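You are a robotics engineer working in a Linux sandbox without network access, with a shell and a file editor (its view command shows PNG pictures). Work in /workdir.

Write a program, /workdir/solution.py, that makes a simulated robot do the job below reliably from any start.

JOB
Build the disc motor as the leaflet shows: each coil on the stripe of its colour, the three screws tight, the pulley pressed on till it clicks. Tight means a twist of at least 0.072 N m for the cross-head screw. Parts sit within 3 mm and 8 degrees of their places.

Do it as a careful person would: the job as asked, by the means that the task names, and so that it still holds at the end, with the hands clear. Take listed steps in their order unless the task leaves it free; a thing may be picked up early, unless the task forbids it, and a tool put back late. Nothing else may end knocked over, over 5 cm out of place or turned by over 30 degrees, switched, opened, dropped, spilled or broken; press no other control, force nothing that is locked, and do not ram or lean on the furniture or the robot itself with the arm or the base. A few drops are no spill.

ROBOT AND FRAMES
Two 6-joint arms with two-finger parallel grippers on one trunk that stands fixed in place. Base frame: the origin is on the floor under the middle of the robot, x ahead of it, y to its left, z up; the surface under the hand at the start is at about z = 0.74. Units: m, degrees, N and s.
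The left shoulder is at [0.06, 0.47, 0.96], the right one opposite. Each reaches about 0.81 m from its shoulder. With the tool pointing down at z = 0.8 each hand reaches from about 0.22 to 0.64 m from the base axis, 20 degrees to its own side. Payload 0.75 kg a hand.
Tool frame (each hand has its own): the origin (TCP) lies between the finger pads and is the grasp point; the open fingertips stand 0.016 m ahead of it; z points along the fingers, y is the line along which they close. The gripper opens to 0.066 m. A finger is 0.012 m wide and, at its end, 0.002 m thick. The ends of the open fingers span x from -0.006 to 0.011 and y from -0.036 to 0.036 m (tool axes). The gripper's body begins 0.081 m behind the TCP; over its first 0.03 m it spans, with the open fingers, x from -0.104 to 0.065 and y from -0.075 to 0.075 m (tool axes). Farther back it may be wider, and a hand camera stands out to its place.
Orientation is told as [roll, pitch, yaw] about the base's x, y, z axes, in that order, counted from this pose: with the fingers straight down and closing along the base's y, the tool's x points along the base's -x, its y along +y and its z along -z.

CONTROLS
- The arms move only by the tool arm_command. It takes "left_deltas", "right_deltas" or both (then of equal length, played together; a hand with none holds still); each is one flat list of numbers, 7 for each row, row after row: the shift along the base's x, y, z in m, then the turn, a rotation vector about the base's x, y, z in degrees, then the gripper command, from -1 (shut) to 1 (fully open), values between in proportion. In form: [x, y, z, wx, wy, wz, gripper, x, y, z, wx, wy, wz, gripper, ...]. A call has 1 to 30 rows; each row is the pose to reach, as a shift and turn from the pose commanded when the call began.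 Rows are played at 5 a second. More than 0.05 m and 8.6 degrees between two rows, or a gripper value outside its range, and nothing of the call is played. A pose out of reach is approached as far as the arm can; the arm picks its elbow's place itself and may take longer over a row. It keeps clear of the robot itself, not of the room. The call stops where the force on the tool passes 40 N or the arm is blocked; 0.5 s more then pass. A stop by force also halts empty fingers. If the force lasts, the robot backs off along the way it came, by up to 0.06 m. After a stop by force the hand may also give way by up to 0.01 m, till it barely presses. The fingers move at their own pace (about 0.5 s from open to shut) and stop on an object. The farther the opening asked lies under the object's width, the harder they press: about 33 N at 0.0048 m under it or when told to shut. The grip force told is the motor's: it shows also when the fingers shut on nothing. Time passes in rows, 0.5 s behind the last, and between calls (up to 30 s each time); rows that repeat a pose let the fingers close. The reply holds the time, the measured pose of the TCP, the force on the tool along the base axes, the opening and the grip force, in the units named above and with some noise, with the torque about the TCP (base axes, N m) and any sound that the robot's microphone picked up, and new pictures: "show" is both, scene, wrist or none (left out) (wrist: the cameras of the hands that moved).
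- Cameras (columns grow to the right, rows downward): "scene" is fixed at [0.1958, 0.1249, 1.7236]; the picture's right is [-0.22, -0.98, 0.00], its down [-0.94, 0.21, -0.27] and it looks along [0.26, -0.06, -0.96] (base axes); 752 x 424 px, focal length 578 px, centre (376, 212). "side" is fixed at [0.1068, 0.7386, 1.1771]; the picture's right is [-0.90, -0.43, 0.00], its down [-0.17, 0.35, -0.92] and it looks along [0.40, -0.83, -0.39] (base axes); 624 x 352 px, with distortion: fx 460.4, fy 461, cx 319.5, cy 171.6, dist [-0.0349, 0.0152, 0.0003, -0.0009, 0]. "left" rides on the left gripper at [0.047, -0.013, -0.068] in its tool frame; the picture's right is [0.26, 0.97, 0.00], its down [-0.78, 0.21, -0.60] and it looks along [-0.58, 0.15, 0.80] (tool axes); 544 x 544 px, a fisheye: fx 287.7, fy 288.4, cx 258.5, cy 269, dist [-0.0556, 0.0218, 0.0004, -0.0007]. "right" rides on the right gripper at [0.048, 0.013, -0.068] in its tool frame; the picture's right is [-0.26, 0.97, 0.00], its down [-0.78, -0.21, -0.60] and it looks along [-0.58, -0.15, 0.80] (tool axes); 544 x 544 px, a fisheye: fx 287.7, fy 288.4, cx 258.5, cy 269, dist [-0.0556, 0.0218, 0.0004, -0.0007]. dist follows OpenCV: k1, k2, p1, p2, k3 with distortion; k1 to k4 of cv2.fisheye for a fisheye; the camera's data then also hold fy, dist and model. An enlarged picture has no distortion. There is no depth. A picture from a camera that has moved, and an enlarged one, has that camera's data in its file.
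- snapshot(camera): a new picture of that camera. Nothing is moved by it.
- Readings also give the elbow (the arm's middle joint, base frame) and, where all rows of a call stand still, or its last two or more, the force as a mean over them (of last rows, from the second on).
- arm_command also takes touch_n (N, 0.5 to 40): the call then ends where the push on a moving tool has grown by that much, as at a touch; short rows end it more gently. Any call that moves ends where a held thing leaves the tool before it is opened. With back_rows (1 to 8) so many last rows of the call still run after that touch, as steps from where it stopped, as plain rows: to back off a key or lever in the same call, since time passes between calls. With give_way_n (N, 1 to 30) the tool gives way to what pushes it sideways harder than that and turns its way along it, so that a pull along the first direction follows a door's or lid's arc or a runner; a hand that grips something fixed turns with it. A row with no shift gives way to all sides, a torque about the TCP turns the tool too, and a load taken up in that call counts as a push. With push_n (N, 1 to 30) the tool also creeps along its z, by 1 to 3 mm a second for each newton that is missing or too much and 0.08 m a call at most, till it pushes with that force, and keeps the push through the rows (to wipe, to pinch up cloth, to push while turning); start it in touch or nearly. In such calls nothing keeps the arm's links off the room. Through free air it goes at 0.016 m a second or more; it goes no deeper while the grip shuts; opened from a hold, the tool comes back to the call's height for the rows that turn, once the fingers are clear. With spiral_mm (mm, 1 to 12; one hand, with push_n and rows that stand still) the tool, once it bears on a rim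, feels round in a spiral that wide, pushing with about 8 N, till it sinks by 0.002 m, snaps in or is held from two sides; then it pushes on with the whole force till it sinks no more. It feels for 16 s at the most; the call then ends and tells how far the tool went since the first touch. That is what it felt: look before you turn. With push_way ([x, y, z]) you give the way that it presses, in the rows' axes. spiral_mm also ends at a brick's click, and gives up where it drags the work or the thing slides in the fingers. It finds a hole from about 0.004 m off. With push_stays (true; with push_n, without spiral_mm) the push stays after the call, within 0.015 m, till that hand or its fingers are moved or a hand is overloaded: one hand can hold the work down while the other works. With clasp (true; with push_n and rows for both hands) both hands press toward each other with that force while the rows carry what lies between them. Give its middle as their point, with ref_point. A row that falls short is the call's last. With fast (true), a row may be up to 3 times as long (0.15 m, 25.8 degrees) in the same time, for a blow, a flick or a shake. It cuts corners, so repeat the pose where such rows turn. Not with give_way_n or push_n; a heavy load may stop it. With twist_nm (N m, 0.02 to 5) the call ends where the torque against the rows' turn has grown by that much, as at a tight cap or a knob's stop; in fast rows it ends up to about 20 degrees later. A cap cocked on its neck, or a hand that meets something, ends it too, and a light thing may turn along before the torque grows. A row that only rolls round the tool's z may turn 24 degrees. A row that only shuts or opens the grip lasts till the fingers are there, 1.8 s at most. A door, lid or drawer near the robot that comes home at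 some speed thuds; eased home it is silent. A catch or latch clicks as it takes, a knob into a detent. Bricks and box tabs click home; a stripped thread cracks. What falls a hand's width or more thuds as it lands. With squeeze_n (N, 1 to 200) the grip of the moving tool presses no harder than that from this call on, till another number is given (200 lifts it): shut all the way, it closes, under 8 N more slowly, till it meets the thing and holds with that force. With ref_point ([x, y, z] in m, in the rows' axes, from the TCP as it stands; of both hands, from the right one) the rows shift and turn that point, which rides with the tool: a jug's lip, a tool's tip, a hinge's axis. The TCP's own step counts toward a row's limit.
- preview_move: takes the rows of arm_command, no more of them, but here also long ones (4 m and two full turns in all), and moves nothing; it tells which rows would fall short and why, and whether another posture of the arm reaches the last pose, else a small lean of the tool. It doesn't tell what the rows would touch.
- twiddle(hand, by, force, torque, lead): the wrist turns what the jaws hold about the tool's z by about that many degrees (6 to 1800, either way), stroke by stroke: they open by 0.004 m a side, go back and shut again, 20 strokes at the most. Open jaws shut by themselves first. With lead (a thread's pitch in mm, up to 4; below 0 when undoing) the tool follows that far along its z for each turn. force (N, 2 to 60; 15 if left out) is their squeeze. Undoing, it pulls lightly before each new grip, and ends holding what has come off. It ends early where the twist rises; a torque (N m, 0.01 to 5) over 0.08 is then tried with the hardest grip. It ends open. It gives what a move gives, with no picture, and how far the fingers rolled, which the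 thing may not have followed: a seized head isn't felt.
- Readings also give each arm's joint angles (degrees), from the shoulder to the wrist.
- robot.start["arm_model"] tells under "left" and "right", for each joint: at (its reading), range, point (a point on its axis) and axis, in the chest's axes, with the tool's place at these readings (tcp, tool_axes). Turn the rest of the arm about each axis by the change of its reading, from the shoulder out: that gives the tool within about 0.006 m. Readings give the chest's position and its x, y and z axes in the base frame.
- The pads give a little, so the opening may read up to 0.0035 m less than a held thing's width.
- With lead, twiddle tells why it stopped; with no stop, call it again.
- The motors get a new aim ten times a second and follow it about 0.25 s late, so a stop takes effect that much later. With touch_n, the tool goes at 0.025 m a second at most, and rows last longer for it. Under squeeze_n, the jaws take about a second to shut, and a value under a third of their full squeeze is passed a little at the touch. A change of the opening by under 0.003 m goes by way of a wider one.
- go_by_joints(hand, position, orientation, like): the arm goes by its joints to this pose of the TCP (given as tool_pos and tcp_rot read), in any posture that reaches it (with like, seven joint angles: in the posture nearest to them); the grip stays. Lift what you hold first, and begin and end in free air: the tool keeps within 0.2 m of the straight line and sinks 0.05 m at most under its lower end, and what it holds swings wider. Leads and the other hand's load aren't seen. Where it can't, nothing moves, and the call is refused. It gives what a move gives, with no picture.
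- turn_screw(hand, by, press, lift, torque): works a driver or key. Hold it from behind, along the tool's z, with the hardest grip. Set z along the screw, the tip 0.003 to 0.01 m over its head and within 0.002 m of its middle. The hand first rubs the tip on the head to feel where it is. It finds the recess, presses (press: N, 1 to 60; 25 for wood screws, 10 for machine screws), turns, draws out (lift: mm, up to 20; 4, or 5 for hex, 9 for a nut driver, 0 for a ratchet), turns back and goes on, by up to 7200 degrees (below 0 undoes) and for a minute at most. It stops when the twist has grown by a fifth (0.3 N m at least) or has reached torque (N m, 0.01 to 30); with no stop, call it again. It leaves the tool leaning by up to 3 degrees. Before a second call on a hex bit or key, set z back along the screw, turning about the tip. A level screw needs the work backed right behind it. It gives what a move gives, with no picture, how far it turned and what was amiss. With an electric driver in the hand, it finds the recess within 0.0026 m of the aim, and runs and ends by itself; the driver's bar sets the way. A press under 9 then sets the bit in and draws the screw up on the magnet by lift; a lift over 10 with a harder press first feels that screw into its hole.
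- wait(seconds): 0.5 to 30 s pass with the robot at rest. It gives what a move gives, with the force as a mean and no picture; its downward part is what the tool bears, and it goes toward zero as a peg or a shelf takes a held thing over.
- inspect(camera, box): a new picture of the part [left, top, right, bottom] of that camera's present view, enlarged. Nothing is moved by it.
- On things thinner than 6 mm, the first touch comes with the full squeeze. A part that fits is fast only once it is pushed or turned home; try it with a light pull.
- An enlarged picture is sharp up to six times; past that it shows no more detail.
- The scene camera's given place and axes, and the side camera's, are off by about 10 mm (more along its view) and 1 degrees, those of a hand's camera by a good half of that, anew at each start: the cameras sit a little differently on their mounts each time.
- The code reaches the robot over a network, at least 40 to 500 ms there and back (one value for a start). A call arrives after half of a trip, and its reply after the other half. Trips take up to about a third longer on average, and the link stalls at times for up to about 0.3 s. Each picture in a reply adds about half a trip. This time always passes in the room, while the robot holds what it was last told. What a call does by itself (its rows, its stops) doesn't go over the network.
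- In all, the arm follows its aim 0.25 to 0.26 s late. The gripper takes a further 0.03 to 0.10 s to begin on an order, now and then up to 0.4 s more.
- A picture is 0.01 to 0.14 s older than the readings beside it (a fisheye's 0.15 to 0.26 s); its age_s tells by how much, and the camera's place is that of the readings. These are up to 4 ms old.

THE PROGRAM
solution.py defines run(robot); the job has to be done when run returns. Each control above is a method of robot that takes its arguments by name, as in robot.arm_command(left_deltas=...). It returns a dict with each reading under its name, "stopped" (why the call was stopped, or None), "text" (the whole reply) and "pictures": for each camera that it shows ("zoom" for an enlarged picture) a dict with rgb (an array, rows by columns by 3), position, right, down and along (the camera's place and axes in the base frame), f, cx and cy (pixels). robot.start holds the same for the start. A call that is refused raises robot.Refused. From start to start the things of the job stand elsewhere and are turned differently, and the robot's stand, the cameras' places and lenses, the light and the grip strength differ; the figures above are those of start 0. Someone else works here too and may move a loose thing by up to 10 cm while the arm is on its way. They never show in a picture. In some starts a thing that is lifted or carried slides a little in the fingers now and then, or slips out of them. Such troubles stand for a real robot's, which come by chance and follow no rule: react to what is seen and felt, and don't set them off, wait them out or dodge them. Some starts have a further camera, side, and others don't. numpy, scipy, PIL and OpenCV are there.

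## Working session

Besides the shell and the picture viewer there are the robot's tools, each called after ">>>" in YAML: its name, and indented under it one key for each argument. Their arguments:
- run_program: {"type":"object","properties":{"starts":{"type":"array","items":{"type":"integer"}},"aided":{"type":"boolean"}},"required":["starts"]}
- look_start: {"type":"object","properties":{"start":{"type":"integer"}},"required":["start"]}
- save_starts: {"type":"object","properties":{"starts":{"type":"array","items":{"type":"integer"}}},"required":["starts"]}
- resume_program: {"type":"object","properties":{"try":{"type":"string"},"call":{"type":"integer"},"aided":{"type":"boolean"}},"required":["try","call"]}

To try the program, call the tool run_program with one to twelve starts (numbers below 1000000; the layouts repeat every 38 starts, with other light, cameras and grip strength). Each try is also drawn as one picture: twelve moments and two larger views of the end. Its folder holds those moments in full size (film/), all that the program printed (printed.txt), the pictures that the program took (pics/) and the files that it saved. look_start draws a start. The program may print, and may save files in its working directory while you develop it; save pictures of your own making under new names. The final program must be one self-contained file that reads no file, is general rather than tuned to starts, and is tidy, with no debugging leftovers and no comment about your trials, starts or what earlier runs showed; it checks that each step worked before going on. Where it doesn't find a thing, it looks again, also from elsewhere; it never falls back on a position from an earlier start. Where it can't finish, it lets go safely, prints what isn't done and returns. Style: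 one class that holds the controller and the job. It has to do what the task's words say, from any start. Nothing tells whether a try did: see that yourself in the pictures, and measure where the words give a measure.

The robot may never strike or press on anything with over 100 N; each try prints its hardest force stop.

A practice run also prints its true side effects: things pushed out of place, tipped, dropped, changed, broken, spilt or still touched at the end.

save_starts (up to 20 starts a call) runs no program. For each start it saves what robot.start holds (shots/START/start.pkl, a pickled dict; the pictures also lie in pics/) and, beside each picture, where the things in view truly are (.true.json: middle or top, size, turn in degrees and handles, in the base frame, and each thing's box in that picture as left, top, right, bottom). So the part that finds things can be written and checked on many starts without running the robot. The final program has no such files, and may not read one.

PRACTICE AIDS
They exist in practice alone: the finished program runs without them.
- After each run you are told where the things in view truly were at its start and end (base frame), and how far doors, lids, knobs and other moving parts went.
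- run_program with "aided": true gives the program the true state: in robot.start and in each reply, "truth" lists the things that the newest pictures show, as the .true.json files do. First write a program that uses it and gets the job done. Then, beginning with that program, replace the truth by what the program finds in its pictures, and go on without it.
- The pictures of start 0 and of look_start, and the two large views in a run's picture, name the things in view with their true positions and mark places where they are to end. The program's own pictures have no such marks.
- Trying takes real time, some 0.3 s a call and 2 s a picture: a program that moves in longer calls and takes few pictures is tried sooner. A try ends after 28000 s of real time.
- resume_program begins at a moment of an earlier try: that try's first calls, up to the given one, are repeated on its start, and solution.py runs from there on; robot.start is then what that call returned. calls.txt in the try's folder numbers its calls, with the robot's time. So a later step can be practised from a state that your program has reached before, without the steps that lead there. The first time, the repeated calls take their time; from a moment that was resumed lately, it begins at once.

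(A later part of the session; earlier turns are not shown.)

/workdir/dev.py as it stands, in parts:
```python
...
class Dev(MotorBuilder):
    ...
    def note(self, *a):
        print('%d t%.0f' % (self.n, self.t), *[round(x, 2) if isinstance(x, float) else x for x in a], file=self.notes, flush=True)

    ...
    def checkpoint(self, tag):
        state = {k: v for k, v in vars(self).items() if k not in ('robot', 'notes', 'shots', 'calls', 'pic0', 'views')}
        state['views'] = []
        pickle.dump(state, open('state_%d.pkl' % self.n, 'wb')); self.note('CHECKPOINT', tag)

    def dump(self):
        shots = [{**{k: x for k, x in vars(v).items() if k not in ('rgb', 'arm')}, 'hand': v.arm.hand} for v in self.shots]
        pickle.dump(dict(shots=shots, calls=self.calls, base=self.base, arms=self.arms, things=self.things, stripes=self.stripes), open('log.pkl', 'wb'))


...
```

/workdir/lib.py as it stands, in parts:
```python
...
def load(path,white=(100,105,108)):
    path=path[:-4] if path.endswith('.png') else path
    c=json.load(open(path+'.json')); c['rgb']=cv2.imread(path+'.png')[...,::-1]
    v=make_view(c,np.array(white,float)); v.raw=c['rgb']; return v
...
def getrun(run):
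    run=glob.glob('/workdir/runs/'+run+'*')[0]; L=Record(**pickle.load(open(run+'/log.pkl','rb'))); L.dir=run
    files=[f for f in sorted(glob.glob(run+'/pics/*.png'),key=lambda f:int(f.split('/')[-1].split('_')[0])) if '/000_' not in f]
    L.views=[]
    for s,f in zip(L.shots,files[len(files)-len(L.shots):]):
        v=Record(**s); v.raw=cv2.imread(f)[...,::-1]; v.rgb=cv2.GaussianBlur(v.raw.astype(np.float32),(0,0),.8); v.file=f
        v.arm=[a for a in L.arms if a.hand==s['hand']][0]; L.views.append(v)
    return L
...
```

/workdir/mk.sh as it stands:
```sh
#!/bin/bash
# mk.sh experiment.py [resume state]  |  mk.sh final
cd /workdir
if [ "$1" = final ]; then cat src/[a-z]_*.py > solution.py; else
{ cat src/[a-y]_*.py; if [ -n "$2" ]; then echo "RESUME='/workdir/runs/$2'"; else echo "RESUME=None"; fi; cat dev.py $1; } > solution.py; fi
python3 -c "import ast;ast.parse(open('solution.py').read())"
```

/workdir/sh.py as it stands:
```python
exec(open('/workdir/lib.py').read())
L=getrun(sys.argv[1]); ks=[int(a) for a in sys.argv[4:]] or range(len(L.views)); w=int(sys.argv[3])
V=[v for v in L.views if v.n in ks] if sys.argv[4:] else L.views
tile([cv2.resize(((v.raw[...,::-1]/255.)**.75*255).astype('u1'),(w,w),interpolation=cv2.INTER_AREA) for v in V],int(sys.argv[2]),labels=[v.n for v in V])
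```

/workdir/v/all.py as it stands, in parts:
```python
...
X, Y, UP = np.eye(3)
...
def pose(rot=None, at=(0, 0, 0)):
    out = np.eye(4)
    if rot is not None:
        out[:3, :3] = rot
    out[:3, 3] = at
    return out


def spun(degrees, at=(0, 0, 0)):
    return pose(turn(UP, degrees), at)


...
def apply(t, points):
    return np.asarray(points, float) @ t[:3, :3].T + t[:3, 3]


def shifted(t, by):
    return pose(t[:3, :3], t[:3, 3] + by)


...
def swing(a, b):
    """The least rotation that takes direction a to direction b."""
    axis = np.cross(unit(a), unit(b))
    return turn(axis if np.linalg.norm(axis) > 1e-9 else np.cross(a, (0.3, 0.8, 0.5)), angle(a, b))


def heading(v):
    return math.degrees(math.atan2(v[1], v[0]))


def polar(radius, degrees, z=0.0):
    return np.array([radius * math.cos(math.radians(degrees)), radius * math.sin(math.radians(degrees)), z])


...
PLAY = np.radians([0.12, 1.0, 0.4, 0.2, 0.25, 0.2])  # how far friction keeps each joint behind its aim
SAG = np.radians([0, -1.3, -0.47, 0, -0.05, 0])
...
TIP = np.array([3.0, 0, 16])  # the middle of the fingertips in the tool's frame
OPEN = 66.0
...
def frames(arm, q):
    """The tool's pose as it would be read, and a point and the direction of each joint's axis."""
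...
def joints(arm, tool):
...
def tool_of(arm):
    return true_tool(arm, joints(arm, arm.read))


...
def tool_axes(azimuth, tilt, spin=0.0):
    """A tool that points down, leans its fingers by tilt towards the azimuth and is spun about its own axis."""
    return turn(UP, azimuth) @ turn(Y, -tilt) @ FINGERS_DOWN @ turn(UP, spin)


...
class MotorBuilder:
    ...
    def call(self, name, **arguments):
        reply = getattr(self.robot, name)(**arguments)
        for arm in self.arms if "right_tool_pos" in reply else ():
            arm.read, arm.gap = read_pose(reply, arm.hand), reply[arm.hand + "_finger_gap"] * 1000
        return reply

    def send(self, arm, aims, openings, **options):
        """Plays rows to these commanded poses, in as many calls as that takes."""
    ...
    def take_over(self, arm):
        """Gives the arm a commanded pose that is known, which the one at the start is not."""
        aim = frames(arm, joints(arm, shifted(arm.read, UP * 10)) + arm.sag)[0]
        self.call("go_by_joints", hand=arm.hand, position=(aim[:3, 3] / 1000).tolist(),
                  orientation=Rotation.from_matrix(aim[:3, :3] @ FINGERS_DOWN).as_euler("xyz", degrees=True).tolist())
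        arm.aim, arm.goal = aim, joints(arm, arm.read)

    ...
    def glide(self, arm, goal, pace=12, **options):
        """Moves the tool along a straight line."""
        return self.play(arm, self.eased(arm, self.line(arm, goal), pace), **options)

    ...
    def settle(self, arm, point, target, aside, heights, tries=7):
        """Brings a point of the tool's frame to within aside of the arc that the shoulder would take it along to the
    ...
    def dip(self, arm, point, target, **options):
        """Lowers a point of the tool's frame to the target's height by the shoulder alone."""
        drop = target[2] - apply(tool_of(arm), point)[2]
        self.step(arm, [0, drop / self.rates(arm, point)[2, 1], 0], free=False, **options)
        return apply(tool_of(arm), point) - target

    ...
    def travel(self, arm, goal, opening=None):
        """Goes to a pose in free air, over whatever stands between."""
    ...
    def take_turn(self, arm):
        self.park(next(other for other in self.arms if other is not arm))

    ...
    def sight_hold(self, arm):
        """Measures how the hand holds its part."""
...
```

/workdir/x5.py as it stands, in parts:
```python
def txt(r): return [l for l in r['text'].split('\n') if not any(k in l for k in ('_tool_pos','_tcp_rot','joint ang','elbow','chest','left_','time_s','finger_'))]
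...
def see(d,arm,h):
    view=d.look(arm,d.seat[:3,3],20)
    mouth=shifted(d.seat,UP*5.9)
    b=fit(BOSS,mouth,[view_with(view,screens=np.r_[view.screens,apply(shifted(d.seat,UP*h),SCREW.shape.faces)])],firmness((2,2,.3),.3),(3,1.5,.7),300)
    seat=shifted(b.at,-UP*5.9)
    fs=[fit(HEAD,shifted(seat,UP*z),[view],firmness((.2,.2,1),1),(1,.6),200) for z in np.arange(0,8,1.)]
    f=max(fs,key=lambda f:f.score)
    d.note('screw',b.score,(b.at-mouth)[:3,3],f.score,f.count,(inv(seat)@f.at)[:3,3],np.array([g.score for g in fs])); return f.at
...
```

>>> resume_program:
  try: "018_start0"
  call: 330

```text
start 0: the program ran to its end; ended at 554 s after 15 calls; force stops 0; side effects: motor screw is still touched; picture: runs/020_start0/film.png
truly, at the start (base frame, m): red coil middle [0.55, 0.313, 0.749], turned 163.0 degrees; yellow coil middle [0.492, 0.144, 0.758], turned -88.0 degrees; blue coil middle [0.392, -0.222, 0.758], turned -176.0 degrees; red coil middle [0.6, 0.035, 0.755], turned -7.0 degrees; yellow coil middle [0.599, -0.107, 0.755], turned 131.0 degrees; blue coil middle [0.311, 0.073, 0.758], turned 60.0 degrees; ball bearing middle [0.415, 0.045, 0.761], turned -90.0 degrees; ball bearing middle [0.355, 0.045, 0.761], turned -90.0 degrees; black magnet rotor middle [0.376, 0.202, 0.791], turned 127.0 degrees; brass spacer sleeve middle [0.506, 0.229, 0.749], turned -176.0 degrees; three-armed end plate middle [0.521, -0.26, 0.768], turned -90.0 degrees; cross-head screw middle [0.416, -0.325, 0.759], turned 27.0 degrees; cross-head screw middle [0.32, -0.211, 0.759], turned 21.0 degrees; cross-head screw middle [0.292, -0.244, 0.75], turned 2.0 degrees; orange pulley middle [0.507, 0.046, 0.757], turned -35.0 degrees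; motor kit board middle [0.45, -0.07, 0.766], turned -90.0 degrees
truly, at the end (base frame, m): red coil middle [0.55, 0.313, 0.749], turned 163.0 degrees; yellow coil middle [0.492, 0.144, 0.758], turned -88.0 degrees; blue coil middle [0.448, -0.088, 0.77], turned -60.0 degrees; red coil middle [0.601, 0.035, 0.754], turned -5.0 degrees; yellow coil middle [0.6, -0.107, 0.755], turned 131.0 degrees; blue coil middle [0.514, -0.05, 0.77], turned -60.0 degrees; ball bearing middle [0.355, 0.045, 0.761], turned -90.0 degrees; black magnet rotor middle [0.48, -0.069, 0.798], turned -120.0 degrees; brass spacer sleeve middle [0.506, 0.229, 0.749], turned -176.0 degrees; three-armed end plate middle [0.497, -0.069, 0.814], turned -90.0 degrees; cross-head screw middle [0.449, -0.125, 0.813], turned -155.0 degrees; cross-head screw middle [0.292, -0.244, 0.75], turned 2.0 degrees; orange pulley middle [0.507, 0.046, 0.757], turned -35.0 degrees; motor base middle [0.471, -0.07, 0.78], turned -90.0 degrees; motor kit board middle [0.45, -0.07, 0.766], turned -90.0 degrees; stubby screwdriver middle [0.366, -0.308, 0.797], turned -84.0 degrees
real 379 cpu 1
```

```bash
cd /workdir && cat runs/020_start0/notes.txt | grep -v STOP| cut -c1-700; python3 sh.py 020_start0 6 270
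```

```text
333 t393 screw 0.56 [ 0.93 -0.28  1.37] 0.6 140 [0.54 0.29 2.99] [0.12 0.21 0.23 0.57 0.59 0.6  0.28 0.24]
337 t397 at head [-0.75  0.46 -0.18] 0.27
337 t397 CHECKPOINT at head
338 t438 twiddle [0.36 1.06 1.18] 36.0 [ 41.79 -39.22  62.76   0.63  63.69 126.06] ['right_wrist_force: [-0.5, -1.9, 0.2]', 'right_mean force: [-1.72, -1.92, -0.38]', 'right_wrist_torque: [0.05, 0.06, 0.0]', 'fingers rolled: 198.0', 'strokes: 5', 'stopped: the twist at the wrist rose to the torque asked for']
339 t438 screw 0.32 [ 2.72 -0.27  1.5 ] 0.48 138 [ 0.29 -0.54  2.74] [0.12 0.23 0.24 0.45 0.48 0.31 0.27 0.19]
340 t474 twiddle [ 0.43 -0.21 -1.79] 15.2 [ 42.01 -38.65  62.31  -0.24  64.23 115.22] ['right_wrist_force: [-1.2, -1.6, 0.0]', 'right_mean force: [-1.4, -1.26, -0.58]', 'right_wrist_torque: [0.13, -0.01, -0.02]', 'fingers rolled: 109.0', 'strokes: 5', 'stopped: the twist at the wrist rose to the torque asked for']
341 t474 screw 0.27 [ 2.83 -0.28  0.89] 0.6 138 [ 0.26 -0.63  3.06] [0.13 0.22 0.26 0.6  0.6  0.6  0.35 0.28]
342 t535 twiddle [-2.15 -1.38 -2.44] 55.9 [ 41.39 -39.17  63.42   1.63  63.56 175.27] ['right_wrist_force: [4.4, 3.8, -0.2]', 'right_mean force: [2.82, 2.94, -0.92]', 'right_wrist_torque: [-0.11, 0.07, 0.06]', 'fingers rolled: 183.0', 'strokes: 5']
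343 t535 screw 0.28 [ 2.33 -0.71  1.2 ] 0.46 139 [-0.31 -0.53  2.12] [0.15 0.19 0.26 0.46 0.46 0.23 0.19 0.19]
344 t553 twiddle [-1.05 -2.67 -1.91] 8.0 [ 41.29 -39.12  63.21   1.38  63.85 143.81] ['right_wrist_force: [-9.4, -8.0, 0.1]', 'right_mean force: [-9.63, -8.09, 0.57]', 'right_wrist_torque: [0.29, -0.22, -0.03]', 'fingers rolled: 0.0', 'strokes: 0', 'stopped: the grip shut on nothing']
345 t553 screw 0.21 [ 2.54 -0.17  0.24] 0.58 111 [-0.1  -0.55  3.23] [0.11 0.12 0.15 0.58 0.55 0.56 0.34 0.21]
345 t553 CHECKPOINT end
```

View /workdir/v/a.png

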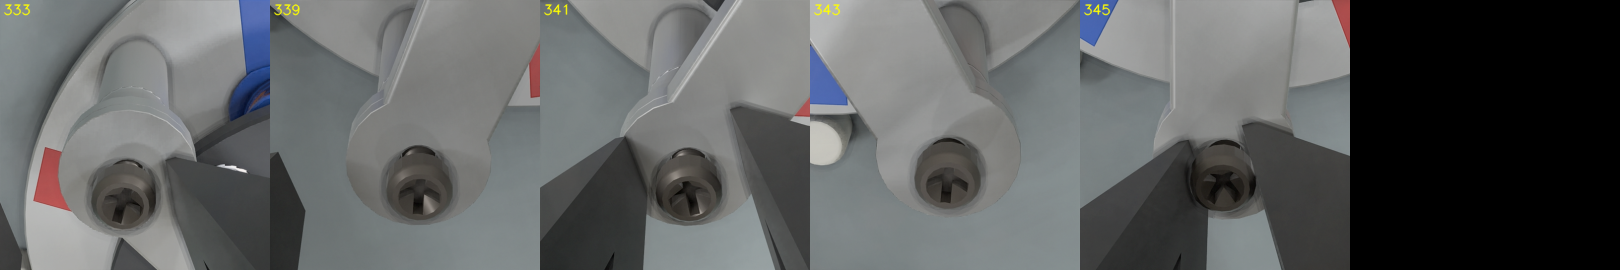

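```bash
cd /workdir && python3 - <<'E'
import pickle
s=pickle.load(open('shots/0/start.pkl','rb')); print(s['arm_model']['right']['range'])
E
cat > x6.py <<'E'
exec(open('/workdir/x5.py').read().split('def experiment')[0])
def roll(d,arm,by,opening,hold=0,**k):
    n=int(abs(by)/23.5)+1; z=arm.aim[:3,2]
    rows=[[0,0,0,*(z*by*min(1,i/n)),2*opening/OPEN-1] for i in range(1,n+1+hold)]
    r=d.call('arm_command',**{arm.hand+'_deltas':np.ravel(rows).tolist()},**k)
    arm.aim=arm.read if r['stopped'] else arm.aim@spun(by); arm.opening=opening; arm.goal[5]+=math.radians(by)
    q=joints(arm,arm.read)
    d.note('roll',by,'gap',arm.gap,'F',r[arm.hand+'_finger_force'],'tq',float(np.array(r[arm.hand+'_wrist_torque'])@z),'lag',np.degrees(joints(arm,arm.aim)-q),apply(tool_of(arm),d.point)-d.head,np.array(r[arm.hand+'_wrist_force']),r['stopped'])
    return r
def experiment(d):
    arm=d.arms[0]
    d.point=TIP*(0,1,1)-UP*2; d.head=apply(tool_of(arm),d.point)-(-.75,.46,-.18)
    roll(d,arm,-150-np.degrees(joints(arm,arm.aim)[5]),17)
    for k in range(9):
        d.send(arm,[arm.aim]*2,[0,0],squeeze_n=12)
        roll(d,arm,300,0)
        d.send(arm,[arm.aim],[17])
        roll(d,arm,-300,17)
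        see(d,arm,2)
    d.checkpoint('end')
E
./mk.sh x6.py 020_start0/state_337.pkl
```

```text
[[-175.0, 175.0], [-104.0, 70.0], [0.0, 0.0], [2.0, 178.0], [-175.0, 175.0], [-105.0, 126.0], [-175.0, 175.0]]
```

>>> resume_program:
  try: "020_start0"
  call: 337

```text
start 0: the program ran to its end; ended at 481 s after 46 calls; force stops 0; side effects: none; picture: runs/021_start0/film.png
truly, at the start (base frame, m): red coil middle [0.55, 0.313, 0.749], turned 163.0 degrees; yellow coil middle [0.492, 0.144, 0.758], turned -88.0 degrees; blue coil middle [0.392, -0.222, 0.758], turned -176.0 degrees; red coil middle [0.6, 0.035, 0.755], turned -7.0 degrees; yellow coil middle [0.599, -0.107, 0.755], turned 131.0 degrees; blue coil middle [0.311, 0.073, 0.758], turned 60.0 degrees; ball bearing middle [0.415, 0.045, 0.761], turned -90.0 degrees; ball bearing middle [0.355, 0.045, 0.761], turned -90.0 degrees; black magnet rotor middle [0.376, 0.202, 0.791], turned 127.0 degrees; brass spacer sleeve middle [0.506, 0.229, 0.749], turned -176.0 degrees; three-armed end plate middle [0.521, -0.26, 0.768], turned -90.0 degrees; cross-head screw middle [0.416, -0.325, 0.759], turned 27.0 degrees; cross-head screw middle [0.32, -0.211, 0.759], turned 21.0 degrees; cross-head screw middle [0.292, -0.244, 0.75], turned 2.0 degrees; orange pulley middle [0.507, 0.046, 0.757], turned -35.0 degrees; motor kit board middle [0.45, -0.07, 0.766], turned -90.0 degrees
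truly, at the end (base frame, m): red coil middle [0.55, 0.313, 0.749], turned 163.0 degrees; yellow coil middle [0.492, 0.144, 0.758], turned -88.0 degrees; blue coil middle [0.448, -0.089, 0.77], turned -60.0 degrees; red coil middle [0.601, 0.035, 0.754], turned -6.0 degrees; yellow coil middle [0.599, -0.107, 0.755], turned 131.0 degrees; blue coil middle [0.513, -0.051, 0.77], turned -60.0 degrees; ball bearing middle [0.355, 0.045, 0.761], turned -90.0 degrees; black magnet rotor middle [0.48, -0.07, 0.798], turned -120.0 degrees; brass spacer sleeve middle [0.506, 0.229, 0.749], turned -176.0 degrees; three-armed end plate middle [0.497, -0.07, 0.814], turned -90.0 degrees; cross-head screw middle [0.416, -0.325, 0.759], turned 27.0 degrees; cross-head screw middle [0.448, -0.126, 0.813], turned 56.0 degrees; cross-head screw middle [0.292, -0.244, 0.75], turned 2.0 degrees; orange pulley middle [0.507, 0.046, 0.757], turned -35.0 degrees; motor base middle [0.471, -0.07, 0.78], turned -90.0 degrees; motor kit board middle [0.45, -0.07, 0.766], turned -90.0 degrees
real 123 cpu 1
```

```bash
cd /workdir && cat runs/021_start0/notes.txt | cut -c1-200; python3 sh.py 021_start0 5 320
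```

```text
338 t399 roll -162.21 gap 16.4 F 0.1 tq -0.02 lag [-0.05 -2.06 -0.43 -0.05 -0.29 -0.27] [1.24 0.14 3.39] [ 8.5  7.8 -5.3] None
340 t403 roll 300 gap 7.4 F 24.0 tq 0.05 lag [-0.22 -1.84 -0.72 -0.13 -0.04  0.47] [-0.1   1.41  3.98] [2.2 2.8 0.3] None
342 t408 roll -300 gap 17.8 F 0.1 tq -0.04 lag [-0.06 -1.83 -0.52  0.09  0.19 -0.21] [2.89 0.99 5.04] [ 1.2  0.5 -5.5] None
343 t408 screw 0.41 [ 1.28 -0.53  1.52] 0.74 138 [-0.67 -0.59  2.4 ] [0.1  0.29 0.29 0.74 0.73 0.73 0.27 0.26]
345 t412 roll 300 gap 0.1 F 26.6 tq -0.02 lag [-0.05 -1.65 -0.58  0.14  0.23  0.12] [3.23 1.   6.42] [ 9.7  8.9 -3.3] None
347 t417 roll -300 gap 16.9 F 0.1 tq -0.03 lag [-0.08 -1.51 -0.66  0.11  0.24 -0.34] [2.94 1.11 7.22] [ 2.2  1.2 -4.6] None
348 t417 screw 0.35 [ 1.56 -1.44  1.53] 0.73 139 [-0.75 -0.52  2.39] [0.09 0.29 0.29 0.73 0.73 0.72 0.24 0.24]
350 t422 roll 300 gap 0.0 F 6.2 tq -0.01 lag [-0.09 -1.44 -0.47  0.13 -0.1   0.39] [2.95 1.18 8.83] [-0.4  0.6 -2.1] None
352 t426 roll -300 gap 17.2 F 0.2 tq 0.0 lag [-0.01 -1.46 -0.32 -0.    0.03 -0.53] [4.07 1.83 9.39] [ 4.6  4.  -2.4] None
353 t426 screw 0.11 [1.82 1.57 0.11] 0.15 139 [-0.02  0.16  6.75] [0.1  0.09 0.08 0.08 0.12 0.12 0.12 0.15]
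355 t431 roll 300 gap 0.0 F 3.3 tq -0.03 lag [-0.03 -1.32 -0.43  0.1  -0.03  0.55] [ 3.78  1.3  10.1 ] [ 6.2  5.3 -1.1] None
357 t435 roll -300 gap 17.2 F 0.1 tq -0.06 lag [-0.01 -1.33 -0.33  0.13 -0.06 -0.28] [ 4.3   1.4  10.49] [ 2.3  1.7 -0.7] None
358 t435 screw 0.1 [ 1.33  0.03 -0.15] 0.25 139 [ 0.17 -0.23  3.65] [0.13 0.11 0.15 0.25 0.25 0.23 0.22 0.21]
360 t440 roll 300 gap 0.0 F 5.1 tq -0.02 lag [-0.02 -1.24 -0.39 -0.05  0.1   0.42] [ 4.21  2.27 11.06] [ 5.2  4.7 -0.1] None
362 t444 roll -300 gap 17.0 F 0.1 tq 0.02 lag [-0.02 -1.23 -0.67  0.04  0.02 -0.55] [2.93 0.82 9.7 ] [ 0.  -0.6 -1.5] None
363 t444 screw 0.34 [ 1.73 -1.12  1.38] 0.75 139 [-0.73 -0.5   2.35] [0.07 0.27 0.29 0.74 0.75 0.74 0.24 0.24]
365 t449 roll 300 gap 0.0 F 0.1 tq -0.0 lag [-0.01 -1.21 -0.46  0.02 -0.15  0.3 ] [ 3.45  1.11 10.9 ] [ 2.8  1.9 -0.8] None
367 t453 roll -300 gap 17.0 F 0.1 tq -0.01 lag [ 0.   -1.15 -0.52  0.02  0.15 -0.51] [ 4.21  1.66 11.17] [-1.  -2.7 -2.5] None
368 t453 screw 0.09 [1.71 1.43 0.1 ] 0.13 140 [-0.06  0.02  6.19] [0.09 0.08 0.08 0.06 0.07 0.1  0.13 0.13]
370 t458 roll 300 gap 0.1 F 1.2 tq -0.02 lag [-0.03 -1.19 -0.26  0.01 -0.39  0.58] [ 3.56  1.5  12.1 ] [ 5.   4.3 -0.3] None
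372 t462 roll -300 gap 17.2 F 0.1 tq -0.01 lag [-0.02 -1.11 -0.42  0.1  -0.04 -0.37] [ 4.22  1.52 11.98] [ 0.8  0.6 -1.8] None
373 t462 screw 0.12 [ 1.64  0.73 -0.19] 0.17 140 [ 0.1  -0.15  7.04] [0.1  0.1  0.1  0.12 0.11 0.15 0.14 0.17]
375 t467 roll 300 gap 0.1 F 3.8 tq 0.01 lag [ 0.   -1.04 -0.46  0.06 -0.2   0.39] [ 3.78  1.11 12.49] [-0.6 -1.4  0.9] None
377 t471 roll -300 gap 17.0 F 0.0 tq -0.02 lag [-0.01 -1.06 -0.37  0.02  0.13 -0.32] [ 4.86  2.37 12.75] [0.7 1.3 0.3] None
378 t471 screw 0.11 [ 1.76  0.57 -0.35] 0.21 140 [ 0.09 -0.03  7.3 ] [0.09 0.11 0.1  0.14 0.14 0.19 0.15 0.21]
380 t476 roll 300 gap 0.1 F 0.0 tq 0.0 lag [-0.04 -1.04 -0.52  0.15  0.15  0.11] [ 4.46  1.74 12.17] [ 4.   3.9 -0.9] None
382 t481 roll -300 gap 17.0 F 0.0 tq -0.04 lag [-0.04 -1.02 -0.46  0.07  0.04 -0.47] [ 4.25  1.95 12.66] [3.5 2.5 0.1] None
383 t481 screw 0.33 [ 2.21 -0.96  1.31] 0.73 139 [-0.8  -0.54  2.16] [0.08 0.27 0.26 0.73 0.73 0.73 0.25 0.23]
383 t481 CHECKPOINT end
```

View /workdir/v/a.png

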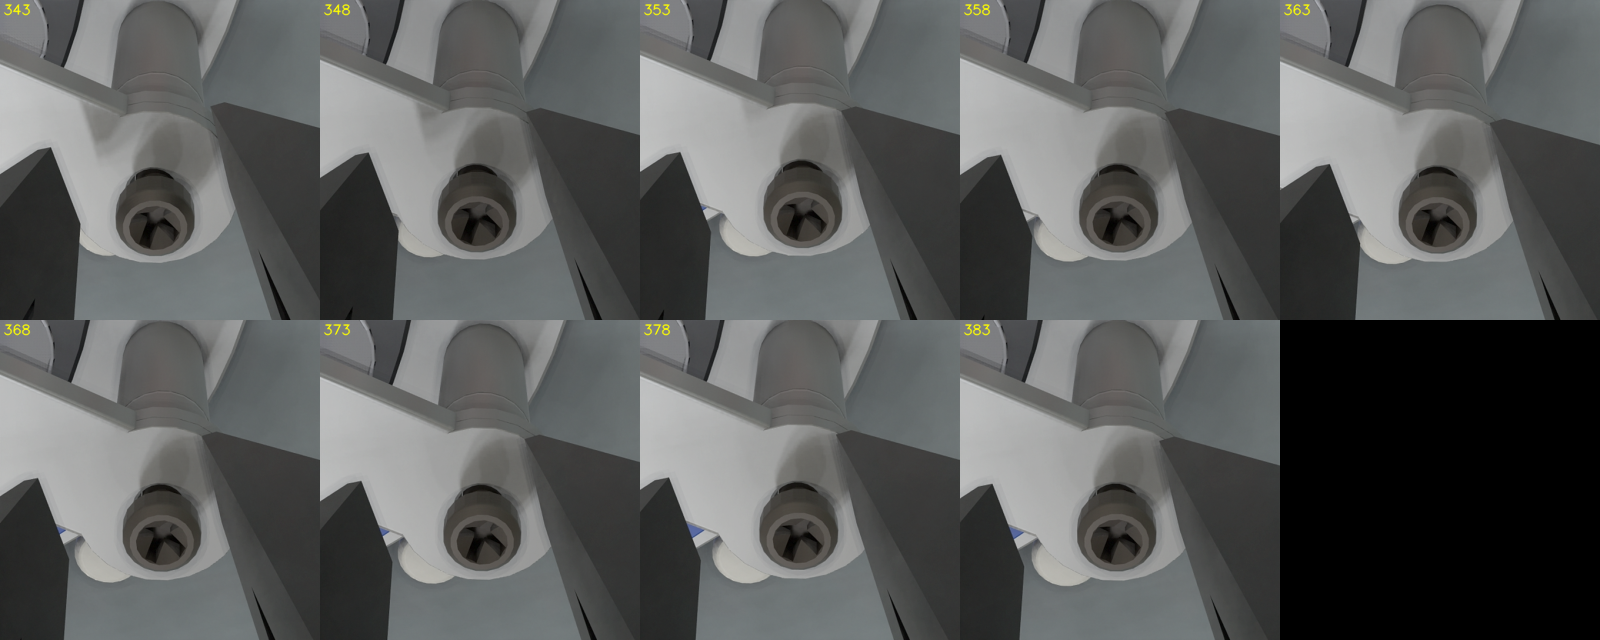

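```bash
cd /workdir && cat > x7.py <<'E'
def experiment(d):
    rec=[]; rng=np.random.default_rng(1)
    for arm in d.arms: d.take_over(arm)
    for arm in d.arms:
        d.take_turn(arm); side=np.sign(arm.shoulder[1])
        def go(aims):
            r=d.send(arm,[frames(arm,a)[0] for a in aims],[30]*len(aims)); return joints(arm,arm.read),r['time_s'],np.array(r[arm.hand+'_joint angles'])
        for (x,y,z,tilt) in ((330,230,880,0),(450,110,860,3),(530,70,860,14)) if side<0 else ((380,200,870,5),(500,60,860,22)):
            p=np.array([x,side*y,z]); goal=pose(tool_axes(heading(p-arm.shoulder),tilt,0),p)
            d.travel(arm,goal); q0=joints(arm,goal); lag={}
            for w in (1,-1,1,-1):
                W=w*np.array([1,1,-1,1,1,1])
                a=q0+SAG+PLAY*W; b=a-np.radians([2,3.5,3,3,3,3])*W
                q,t,ja=go([b,b,b,(a+b)/2,a,a]); lag.setdefault(w,[]).append(a-q); rec.append(('move',arm.hand,q0,W,a,q,t,ja))
            sag=(np.mean(lag[1],0)+np.mean(lag[-1],0))/2
            d.note(arm.hand,np.degrees(q0).round(),'sag',np.degrees(sag),'play',np.degrees(np.mean(lag[1],0)-np.mean(lag[-1],0))/2)
            q,t,ja=go([q+sag]*2)
            for s in (0.7,-0.7,1,-1,1.3,-1.3,0):
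                a=q+sag+s*np.radians([.2,1,.45,.25,.25,.25])*np.array([1,1,-1,1,1,1])
                q2,t2,ja=go([a]*12+[q+sag]); rec.append(('creep',arm.hand,q,s,a-sag,q2,t2-t,ja))
                d.note('  creep',s,np.degrees(q2-q)*(10,10,5,3.3,3.3,1)); q,t=q2,t2
    pickle.dump(rec,open('rec.pkl','wb'))
E
./mk.sh x7.py
```

```text
(no output)
```

>>> run_program:
  starts: [3,5,9]

```text
start 3: the program ran to its end; ended at 182 s after 69 calls; force stops 0; side effects: none; picture: runs/022_start3/film.png
truly, at the start (base frame, m): red coil middle [0.597, 0.196, 0.749], turned -149.0 degrees; yellow coil middle [0.442, 0.071, 0.758], turned 94.0 degrees; blue coil middle [0.411, -0.278, 0.758], turned -10.0 degrees; red coil middle [0.301, -0.122, 0.755], turned 136.0 degrees; yellow coil middle [0.584, -0.157, 0.758], turned -8.0 degrees; blue coil middle [0.542, 0.175, 0.755], turned 141.0 degrees; ball bearing middle [0.415, -0.005, 0.761], turned -90.0 degrees; ball bearing middle [0.355, -0.005, 0.761], turned -90.0 degrees; black magnet rotor middle [0.347, 0.091, 0.791], turned -87.0 degrees; brass spacer sleeve middle [0.361, -0.146, 0.755], turned 0.0 degrees; three-armed end plate middle [0.521, -0.31, 0.768], turned -90.0 degrees; cross-head screw middle [0.406, -0.214, 0.759], turned 7.0 degrees; cross-head screw middle [0.313, 0.003, 0.759], turned -49.0 degrees; cross-head screw middle [0.422, -0.36, 0.759], turned 79.0 degrees; orange pulley middle [0.301, -0.29, 0.754], turned -178.0 degrees; stubby screwdriver middle [0.365, -0.358, 0.797], turned -84.0 degrees
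truly, at the end (base frame, m): red coil middle [0.597, 0.196, 0.749], turned -149.0 degrees; yellow coil middle [0.442, 0.071, 0.758], turned 94.0 degrees; blue coil middle [0.411, -0.278, 0.758], turned -10.0 degrees; red coil middle [0.301, -0.122, 0.755], turned 136.0 degrees; yellow coil middle [0.584, -0.157, 0.758], turned -8.0 degrees; blue coil middle [0.542, 0.175, 0.755], turned 141.0 degrees; ball bearing middle [0.415, -0.005, 0.761], turned -90.0 degrees; ball bearing middle [0.355, -0.005, 0.761], turned -90.0 degrees; black magnet rotor middle [0.347, 0.091, 0.791], turned -87.0 degrees; brass spacer sleeve middle [0.361, -0.146, 0.755], turned 0.0 degrees; three-armed end plate middle [0.521, -0.31, 0.768], turned -90.0 degrees; cross-head screw middle [0.406, -0.214, 0.759], turned 7.0 degrees; cross-head screw middle [0.313, 0.003, 0.759], turned -49.0 degrees; cross-head screw middle [0.422, -0.36, 0.759], turned 79.0 degrees; orange pulley middle [0.301, -0.29, 0.754], turned -178.0 degrees; motor base middle [0.471, -0.12, 0.78], turned -90.0 degrees
real 151 cpu 0

start 5: the program ran to its end; ended at 179 s after 69 calls; force stops 0; side effects: none; picture: runs/022_start5/film.png
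truly, at the start (base frame, m): red coil middle [0.558, 0.163, 0.758], turned -104.0 degrees; yellow coil middle [0.652, -0.135, 0.754], turned -104.0 degrees; blue coil middle [0.44, -0.236, 0.758], turned 81.0 degrees; red coil middle [0.648, 0.168, 0.755], turned 74.0 degrees; yellow coil middle [0.649, -0.078, 0.755], turned -57.0 degrees; blue coil middle [0.39, 0.084, 0.758], turned 138.0 degrees; ball bearing middle [0.465, -0.005, 0.761], turned -90.0 degrees; ball bearing middle [0.405, -0.005, 0.761], turned -90.0 degrees; black magnet rotor middle [0.437, 0.186, 0.782], turned -105.0 degrees; brass spacer sleeve middle [0.536, 0.046, 0.755], turned 97.0 degrees; three-armed end plate middle [0.571, -0.31, 0.768], turned -90.0 degrees; cross-head screw middle [0.462, -0.272, 0.759], turned 157.0 degrees; cross-head screw middle [0.341, -0.296, 0.75], turned -14.0 degrees; cross-head screw middle [0.468, -0.305, 0.759], turned -147.0 degrees; orange pulley middle [0.351, -0.072, 0.754], turned -175.0 degrees; stubby screwdriver middle [0.415, -0.359, 0.797], turned -84.0 degrees
truly, at the end (base frame, m): red coil middle [0.558, 0.163, 0.758], turned -104.0 degrees; yellow coil middle [0.652, -0.135, 0.754], turned -104.0 degrees; blue coil middle [0.44, -0.236, 0.758], turned 81.0 degrees; red coil middle [0.648, 0.168, 0.755], turned 74.0 degrees; yellow coil middle [0.649, -0.078, 0.755], turned -57.0 degrees; blue coil middle [0.39, 0.084, 0.758], turned 138.0 degrees; ball bearing middle [0.465, -0.005, 0.761], turned -90.0 degrees; ball bearing middle [0.405, -0.005, 0.761], turned -90.0 degrees; black magnet rotor middle [0.437, 0.186, 0.782], turned -105.0 degrees; brass spacer sleeve middle [0.536, 0.046, 0.755], turned 97.0 degrees; three-armed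 end plate middle [0.571, -0.31, 0.768], turned -90.0 degrees; cross-head screw middle [0.462, -0.272, 0.759], turned 157.0 degrees; cross-head screw middle [0.341, -0.296, 0.75], turned -14.0 degrees; cross-head screw middle [0.468, -0.305, 0.759], turned -147.0 degrees; orange pulley middle [0.351, -0.072, 0.754], turned -175.0 degrees; motor base middle [0.521, -0.12, 0.78], turned -90.0 degrees
real 145 cpu 0

start 9: the program ran to its end; ended at 186 s after 69 calls; force stops 0; side effects: none; picture: runs/022_start9/film.png
truly, at the start (base frame, m): red coil middle [0.531, 0.204, 0.758], turned 58.0 degrees; yellow coil middle [0.559, 0.151, 0.758], turned -51.0 degrees; blue coil middle [0.652, 0.293, 0.749], turned 95.0 degrees; red coil middle [0.3, 0.146, 0.754], turned 99.0 degrees; yellow coil middle [0.563, 0.295, 0.758], turned 107.0 degrees; blue coil middle [0.301, 0.048, 0.755], turned 0.0 degrees; ball bearing middle [0.415, 0.145, 0.761], turned -90.0 degrees; ball bearing middle [0.355, 0.145, 0.761], turned -90.0 degrees; black magnet rotor middle [0.378, 0.267, 0.791], turned -46.0 degrees; brass spacer sleeve middle [0.325, -0.155, 0.755], turned 174.0 degrees; three-armed end plate middle [0.521, -0.16, 0.768], turned -90.0 degrees; cross-head screw middle [0.438, -0.211, 0.759], turned 103.0 degrees; cross-head screw middle [0.311, 0.001, 0.759], turned -62.0 degrees; cross-head screw middle [0.446, -0.25, 0.759], turned 52.0 degrees; orange pulley middle [0.425, -0.1, 0.757], turned -13.0 degrees; stubby screwdriver middle [0.365, -0.208, 0.797], turned -84.0 degrees
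truly, at the end (base frame, m): red coil middle [0.531, 0.204, 0.758], turned 58.0 degrees; yellow coil middle [0.559, 0.151, 0.758], turned -51.0 degrees; blue coil middle [0.652, 0.293, 0.749], turned 95.0 degrees; red coil middle [0.3, 0.146, 0.754], turned 99.0 degrees; yellow coil middle [0.563, 0.295, 0.758], turned 107.0 degrees; blue coil middle [0.301, 0.048, 0.755], turned 0.0 degrees; ball bearing middle [0.415, 0.145, 0.761], turned -90.0 degrees; ball bearing middle [0.355, 0.145, 0.761], turned -90.0 degrees; black magnet rotor middle [0.378, 0.267, 0.791], turned -46.0 degrees; brass spacer sleeve middle [0.325, -0.155, 0.755], turned 174.0 degrees; three-armed end plate middle [0.521, -0.16, 0.768], turned -90.0 degrees; cross-head screw middle [0.438, -0.211, 0.759], turned 103.0 degrees; cross-head screw middle [0.311, 0.001, 0.759], turned -62.0 degrees; cross-head screw middle [0.446, -0.25, 0.759], turned 52.0 degrees; orange pulley middle [0.425, -0.1, 0.757], turned -13.0 degrees; motor base middle [0.47, 0.03, 0.78], turned -90.0 degrees
real 153 cpu 0
```

```bash
cd /workdir && for s in 3 5 9; do grep sag runs/022_start$s/notes.txt | cut -d' ' -f3- ; done; python3 - <<'E'
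import pickle,numpy as np
np.set_printoptions(precision=2,suppress=True,linewidth=170)
R=[r for s in (3,5,9) for r in pickle.load(open(f'/workdir/runs/022_start{s}/rec.pkl','rb')) if r[0]=='creep']
for s in (0.7,-0.7,1,-1,1.3,-1.3,0):
    D=np.array([np.degrees(r[5]-r[2])*(10,10,-5,3.3,3.3,1) for r in R if r[3]==s]); print(s,'med',np.median(D,0),'sd',D.std(0),'max',abs(D).max(0), np.mean([r[6] for r in R]))
for s in (1,-1):
    print(np.array([np.degrees(r[5]-r[2])*(10,10,-5,3.3,3.3,1) for r in R if r[3]==s]).T)
E
```

```text
right [ 42. -69. 102.   0.  57.   0.] sag [-0.06 -0.72 -0.55  0.06  0.11 -0.1 ] play [ 0.11  0.62 -0.38  0.02  0.21  0.06]
right [ 43. -40.  58.  -0.  68.   0.] sag [-0.04 -1.19 -0.5   0.14 -0.03 -0.15] play [-0.    0.97 -0.58  0.18  0.37  0.08]
right [ 40. -27.  36.  -0.  67.   0.] sag [-0.07 -1.6  -0.14  0.09 -0.26 -0.08] play [-0.05  0.95 -0.34  0.25  0.12  0.09]
left [-40. -61.  93.   0.  53.   0.] sag [ 0.06 -0.99 -0.35 -0.05 -0.06 -0.1 ] play [ 0.16  0.71 -0.55  0.03  0.27  0.15]
left [-43. -37.  57.   0.  49.  -0.] sag [ 0.   -1.41 -0.3   0.15 -0.23 -0.14] play [-0.06  0.83 -0.45  0.22  0.24 -0.09]
right [ 42. -69. 102.   0.  57.  -0.] sag [-0.03 -0.74 -0.48  0.24  0.02 -0.13] play [ 0.08  0.69 -0.48  0.14  0.27  0.09]
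right [ 43. -40.  58.  -0.  68.   0.] sag [ 0.01 -1.17 -0.72  0.05  0.2   0.04] play [-0.02  0.93 -0.41  0.26  0.2   0.03]
right [ 40. -27.  36.  -0.  67.  -0.] sag [-0.03 -1.37 -0.66  0.06  0.06 -0.15] play [-0.07  1.09 -0.62  0.2   0.48  0.11]
left [-40. -61.  93.  -0.  53.   0.] sag [-0.04 -0.91 -0.56  0.07  0.1  -0.08] play [ 0.    0.71 -0.41  0.28  0.15 -0.02]
left [-43. -37.  57.  -0.  49.  -0.] sag [ 0.03 -1.36 -0.37  0.04 -0.17  0.03] play [-0.02  1.   -0.57  0.18  0.3   0.13]
right [ 42. -69. 102.   0.  57.  -0.] sag [ 0.05 -0.74 -0.6  -0.06  0.1   0.17] play [ 0.03  0.72 -0.56  0.2   0.36 -0.04]
right [ 43. -40.  58.  -0.  69.  -0.] sag [ 0.04 -1.3  -0.46  0.05  0.07  0.1 ] play [ 0.03  0.86 -0.38  0.04  0.24  0.3 ]
right [ 40. -27.  36.   0.  67.   0.] sag [ 0.02 -1.94  0.63 -0.04 -0.6   0.07] play [-0.07  0.93 -0.39  0.18  0.21  0.19]
left [-40. -61.  93.   0.  53.   0.] sag [ 0.01 -1.06 -0.2  -0.02 -0.11 -0.09] play [ 0.05  0.67 -0.38  0.18  0.21  0.14]
left [-43. -37.  57.   0.  49.  -0.] sag [-0.08 -1.12 -0.8  -0.03 -0.   -0.11] play [ 0.15  0.92 -0.43 -0.13  0.26  0.46]
0.7 med [ 0.15  0.58  0.58  0.    0.32 -0.01] sd [0.38 0.94 1.24 0.38 0.57 0.07] max [0.94 3.82 3.27 1.02 1.48 0.18] 3.3266666666666667
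-0.7 med [-0.31 -0.91 -0.33  0.01 -0.34 -0.03] sd [0.39 0.68 1.45 0.29 0.6  0.1 ] max [0.87 2.96 5.44 0.75 1.6  0.26] 3.3266666666666667
1 med [0.37 1.44 0.63 0.28 0.35 0.02] sd [0.58 1.67 1.12 0.32 0.47 0.1 ] max [1.9  6.22 3.09 1.04 1.24 0.21] 3.3266666666666667
-1 med [-0.51 -2.69 -0.56  0.01 -0.46 -0.1 ] sd [0.54 1.53 1.75 0.46 0.67 0.11] max [1.64 6.35 6.83 1.11 2.08 0.4 ] 3.3266666666666667
1.3 med [1.23 4.2  1.19 0.32 0.35 0.08] sd [0.7  2.24 1.85 0.55 0.73 0.1 ] max [2.44 7.98 3.63 1.4  1.32 0.23] 3.3266666666666667
-1.3 med [-0.9  -5.29 -1.35 -0.39 -0.33 -0.06] sd [0.59 2.26 2.06 0.52 0.96 0.11] max [2.31 9.42 7.53 1.1  2.93 0.3 ] 3.3266666666666667
0 med [ 0.11 -0.02  0.34 -0.    0.28  0.02] sd [0.27 0.62 0.86 0.33 0.54 0.06] max [0.58 1.38 2.61 0.79 1.17 0.14] 3.3266666666666667
[[-0.12  1.23  0.29 -0.25  0.63  0.36  0.91  0.11 -0.16  1.9   0.69  1.07  0.37  0.07  0.92]
 [ 4.57  2.61  0.42  1.99  1.36  3.13  0.35  0.34  2.16  1.44  6.22  0.63  1.16 -0.08  2.38]
 [ 1.7   1.02 -0.11  0.52  0.82 -0.03  0.34  1.39  1.47  0.7   1.52  0.6  -3.09 -0.17  0.63]
 [ 0.39 -0.    0.61  0.05  1.04  0.39  0.   -0.1   0.79  0.12  0.37 -0.   -0.04  0.45  0.28]
 [ 0.61  0.47  0.12  0.35  0.75 -0.39  0.44  0.81  1.24 -0.35  0.27  0.52 -0.44 -0.09 -0.04]
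 [ 0.02  0.02  0.05 -0.13 -0.06  0.07 -0.01  0.12 -0.06  0.15  0.21  0.01  0.04 -0.17  0.03]]
[[-1.33 -1.64 -0.38 -0.15 -0.18 -0.96 -0.51 -0.67 -1.32 -0.32 -0.53 -0.04 -0.16  0.2  -1.25]
 [-3.01 -1.41 -0.88 -4.34 -1.21 -2.95 -2.69 -1.07 -3.4  -0.56 -2.18 -3.09 -6.35 -4.12 -1.27]
 [-0.36 -0.51 -3.67 -0.92 -0.29 -0.67 -0.56 -0.13 -0.35 -0.14  0.25 -1.76 -6.83 -1.04 -1.6 ]
 [ 0.01 -0.32  0.04 -0.59  0.85  0.43 -0.32  0.06  0.43 -0.39  0.01  0.02 -0.27 -1.11 -0.52]
 [-0.23 -0.2  -1.8  -0.83 -0.46 -1.11  0.19 -0.39 -0.43 -0.24  0.22 -0.8  -2.08 -0.66 -1.63]
 [-0.13 -0.13 -0.05 -0.4   0.09 -0.27 -0.12 -0.07 -0.11  0.05 -0.05 -0.11 -0.08 -0.07 -0.1 ]]
```

```bash
cd /workdir && python3 - <<'E'
exec(open('/workdir/lib.py').read())
R=[r for s in (3,5,9) for r in pickle.load(open(f'/workdir/runs/022_start{s}/rec.pkl','rb'))]
for r in R[:3]+R[-3:]: print(r[1],np.degrees(r[5]),r[7])
for h,sg in (('right',1),('left',1)):
    Q=np.array([np.degrees(r[5]) for r in R if r[1]==h]); J=np.array([r[7] for r in R if r[1]==h])[:,[0,1,3,4,5,6]]
    for j in range(6):
        A=np.c_[J[:,j],np.ones(len(J))]; c=np.linalg.lstsq(A,Q[:,j],rcond=None)[0]; print(h,j,c,np.std(Q[:,j]-A@c))
L=getrun('022_start3')
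for c in L.calls[8:16]: print(c[3]['right_tool_pos'],c[3]['right_tcp_rot'],c[3]['right_joint angles'],c[3]['right_elbow'],c[3]['left_tool_pos'],c[3]['left_tcp_rot'],c[3]['left_joint angles'],c[3]['left_elbow'])
E
```

```text
right [ 41.61 -69.03 102.28  -0.    56.45   0.21] [ 41.7   9.8   0.  113.5   0.   56.5   0.2]
right [ 41.68 -69.8  102.48  -0.24  56.22   0.01] [ 41.7   9.    0.  113.6  -0.2  56.4  -0.1]
right [ 41.79 -68.84 102.21   0.24  56.42   0.25] [ 41.7   9.9   0.  113.4   0.2  56.5   0.2]
left [-42.91 -37.05  56.66  -1.09  47.78   0.26] [42.9 41.7  0.  68.   1.1 47.8 -0.3]
left [-43.   -37.46  56.84  -1.42  47.51   0.13] [43.  41.3  0.  68.1  1.4 47.6 -0.1]
left [-43.01 -37.56  56.91  -1.63  47.64   0.17] [43.  41.2  0.  68.1  1.7 47.7 -0.2]
right 0 [1.   0.13] 0.03331711139404917
right 1 [  1.   -78.77] 0.04813733717122039
right 2 [  1.   -11.23] 0.07925722072292654
right 3 [ 1.   -0.01] 0.0365569205952236
right 4 [ 1.   -0.13] 0.06454620063328409
right 5 [1.   0.04] 0.04812793724891234
left 0 [-1.01  0.23] 0.03696202525795659
left 1 [  1.   -78.78] 0.03561821871242506
left 2 [  1.   -11.24] 0.05500483829653161
left 3 [-0.98 -0.02] 0.06367320317343732
left 4 [ 1.   -0.02] 0.05581840781598517
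left 5 [-0.98 -0.02] 0.0654603140869041
[0.3314, -0.2293, 0.886] [-0.2, -0.9, 41.9] [41.7, 9.2, 0.0, 113.3, -0.2, 56.7, -0.1] [0.1387, -0.3999, 1.2462] [0.3995, 0.4911, 0.9869] [0.1, -1.0, 0.0] [-3.5, -2.5, 0.0, 107.2, -0.1, 74.4, -3.6] [0.1062, 0.4737, 1.2619]
[0.332, -0.2278, 0.8851] [-0.1, -0.8, 41.8] [41.7, 9.6, 0.0, 112.9, -0.1, 56.8, -0.1] [0.1388, -0.3989, 1.2447] [0.3993, 0.4912, 0.987] [0.1, -1.1, 0.0] [-3.5, -2.6, 0.0, 107.2, -0.1, 74.3, -3.6] [0.1062, 0.4737, 1.2619]
[0.3322, -0.2279, 0.8853] [-0.1, -0.9, 41.8] [41.7, 9.5, 0.0, 112.9, -0.1, 56.7, -0.1] [0.1388, -0.3989, 1.2447] [0.3991, 0.4912, 0.9871] [0.1, -1.1, 0.0] [-3.6, -2.6, 0.0, 107.2, -0.1, 74.3, -3.6] [0.1062, 0.4737, 1.2619]
[0.3327, -0.2271, 0.8839] [0.0, -0.6, 41.7] [41.7, 9.9, 0.0, 112.7, 0.0, 56.8, -0.1] [0.1401, -0.3958, 1.2451] [0.399, 0.4912, 0.9872] [0.1, -1.1, 0.0] [-3.6, -2.7, 0.0, 107.3, -0.1, 74.3, -3.6] [0.1046, 0.4752, 1.2639]
[0.3334, -0.2276, 0.8855] [0.0, -0.9, 41.7] [41.5, 9.7, 0.0, 112.7, 0.0, 56.8, -0.1] [0.1398, -0.3973, 1.2477] [0.399, 0.4913, 0.9874] [0.1, -1.2, 0.0] [-3.6, -2.7, 0.0, 107.3, -0.1, 74.3, -3.6] [0.1046, 0.4752, 1.2639]
[0.3333, -0.2258, 0.8822] [0.2, -0.4, 41.6] [41.7, 10.4, 0.0, 112.3, 0.2, 56.9, -0.1] [0.1448, -0.3973, 1.2442] [0.3989, 0.4913, 0.9875] [0.1, -1.2, 0.0] [-3.6, -2.8, 0.0, 107.3, -0.1, 74.3, -3.6] [0.1072, 0.4739, 1.2635]
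[0.3341, -0.2261, 0.8857] [0.1, -0.9, 41.4] [41.6, 9.8, 0.0, 112.4, 0.1, 56.9, 0.1] [0.1396, -0.3968, 1.2452] [0.3989, 0.4918, 0.9877] [0.1, -1.2, 0.0] [-3.6, -2.8, 0.0, 107.3, -0.1, 74.3, -3.6] [0.1072, 0.4739, 1.2635]
[0.334, -0.2257, 0.886] [0.1, -0.9, 41.4] [41.7, 9.8, 0.0, 112.3, 0.1, 56.9, 0.2] [0.1396, -0.3968, 1.2452] [0.3989, 0.4918, 0.9878] [0.1, -1.3, 0.0] [-3.6, -2.8, 0.0, 107.3, -0.1, 74.3, -3.6] [0.1072, 0.4739, 1.2635]
```

```bash
cd /workdir && cat > x8.py <<'E'
exec(open('/workdir/x5.py').read().split('def experiment')[0])
def experiment(d):
    arm=d.arms[0]; seat=d.seat; entry=15.7; mouth=apply(seat,UP*(entry-10))
    for k in range(10):
        point=apply(arm.hold,UP*-10); off=polar(2.5,k*72+k//5*36)
        rot=tool_of(arm)[:3,:3]; rot=swing((rot@arm.hold[:3,:3])[:,2],UP)@rot
        d.glide(arm,pose(rot,mouth+off+UP*4-rot@point))
        d.settle(arm,point,mouth+off,1,(2,7),3)
        miss=d.dip(arm,point,mouth-UP*2)-UP*2
        d.sight_hold(arm); point=apply(arm.hold,UP*-10)
        t0=d.t; d.note('TRIAL',k,'before', apply(tool_of(arm),point)-mouth)
        if miss[2]>-1.5:
          if k%2==0:
            r=d.send(arm,[arm.aim]*3,[arm.opening]*3,push_n=4,spiral_mm=4,push_way=[0,0,-1])
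            d.note('  spiral', d.t-t0,apply(tool_of(arm),point)-mouth, txt(r)[-2:])
          else:
            q=joints(arm,arm.read); a0=q+arm.sag+np.radians([0,1.6,0,0,0,0]); aims=[]
            for i in range(30):
                rad=(1.5+3.5*i/29)/190; a=a0.copy(); a[3]+=rad*math.cos(i*.75)/math.sin(q[4]); a[4]+=rad*math.sin(i*.75); a[5]-=(a[3]-a0[3])*math.cos(q[4]); aims.append(frames(arm,a)[0])
            r=d.send(arm,aims,[0]*30)
            d.note('  wiggle', d.t-t0,apply(tool_of(arm),point)-mouth, np.array(r['right_wrist_force']))
        d.take_over(arm)
        d.glide(arm,shifted(tool_of(arm),UP*(mouth[2]+6-apply(tool_of(arm),point)[2])))
        d.sight_hold(arm)
E
./mk.sh x8.py 018_start0/state_327.pkl
```

```text
(no output)
```

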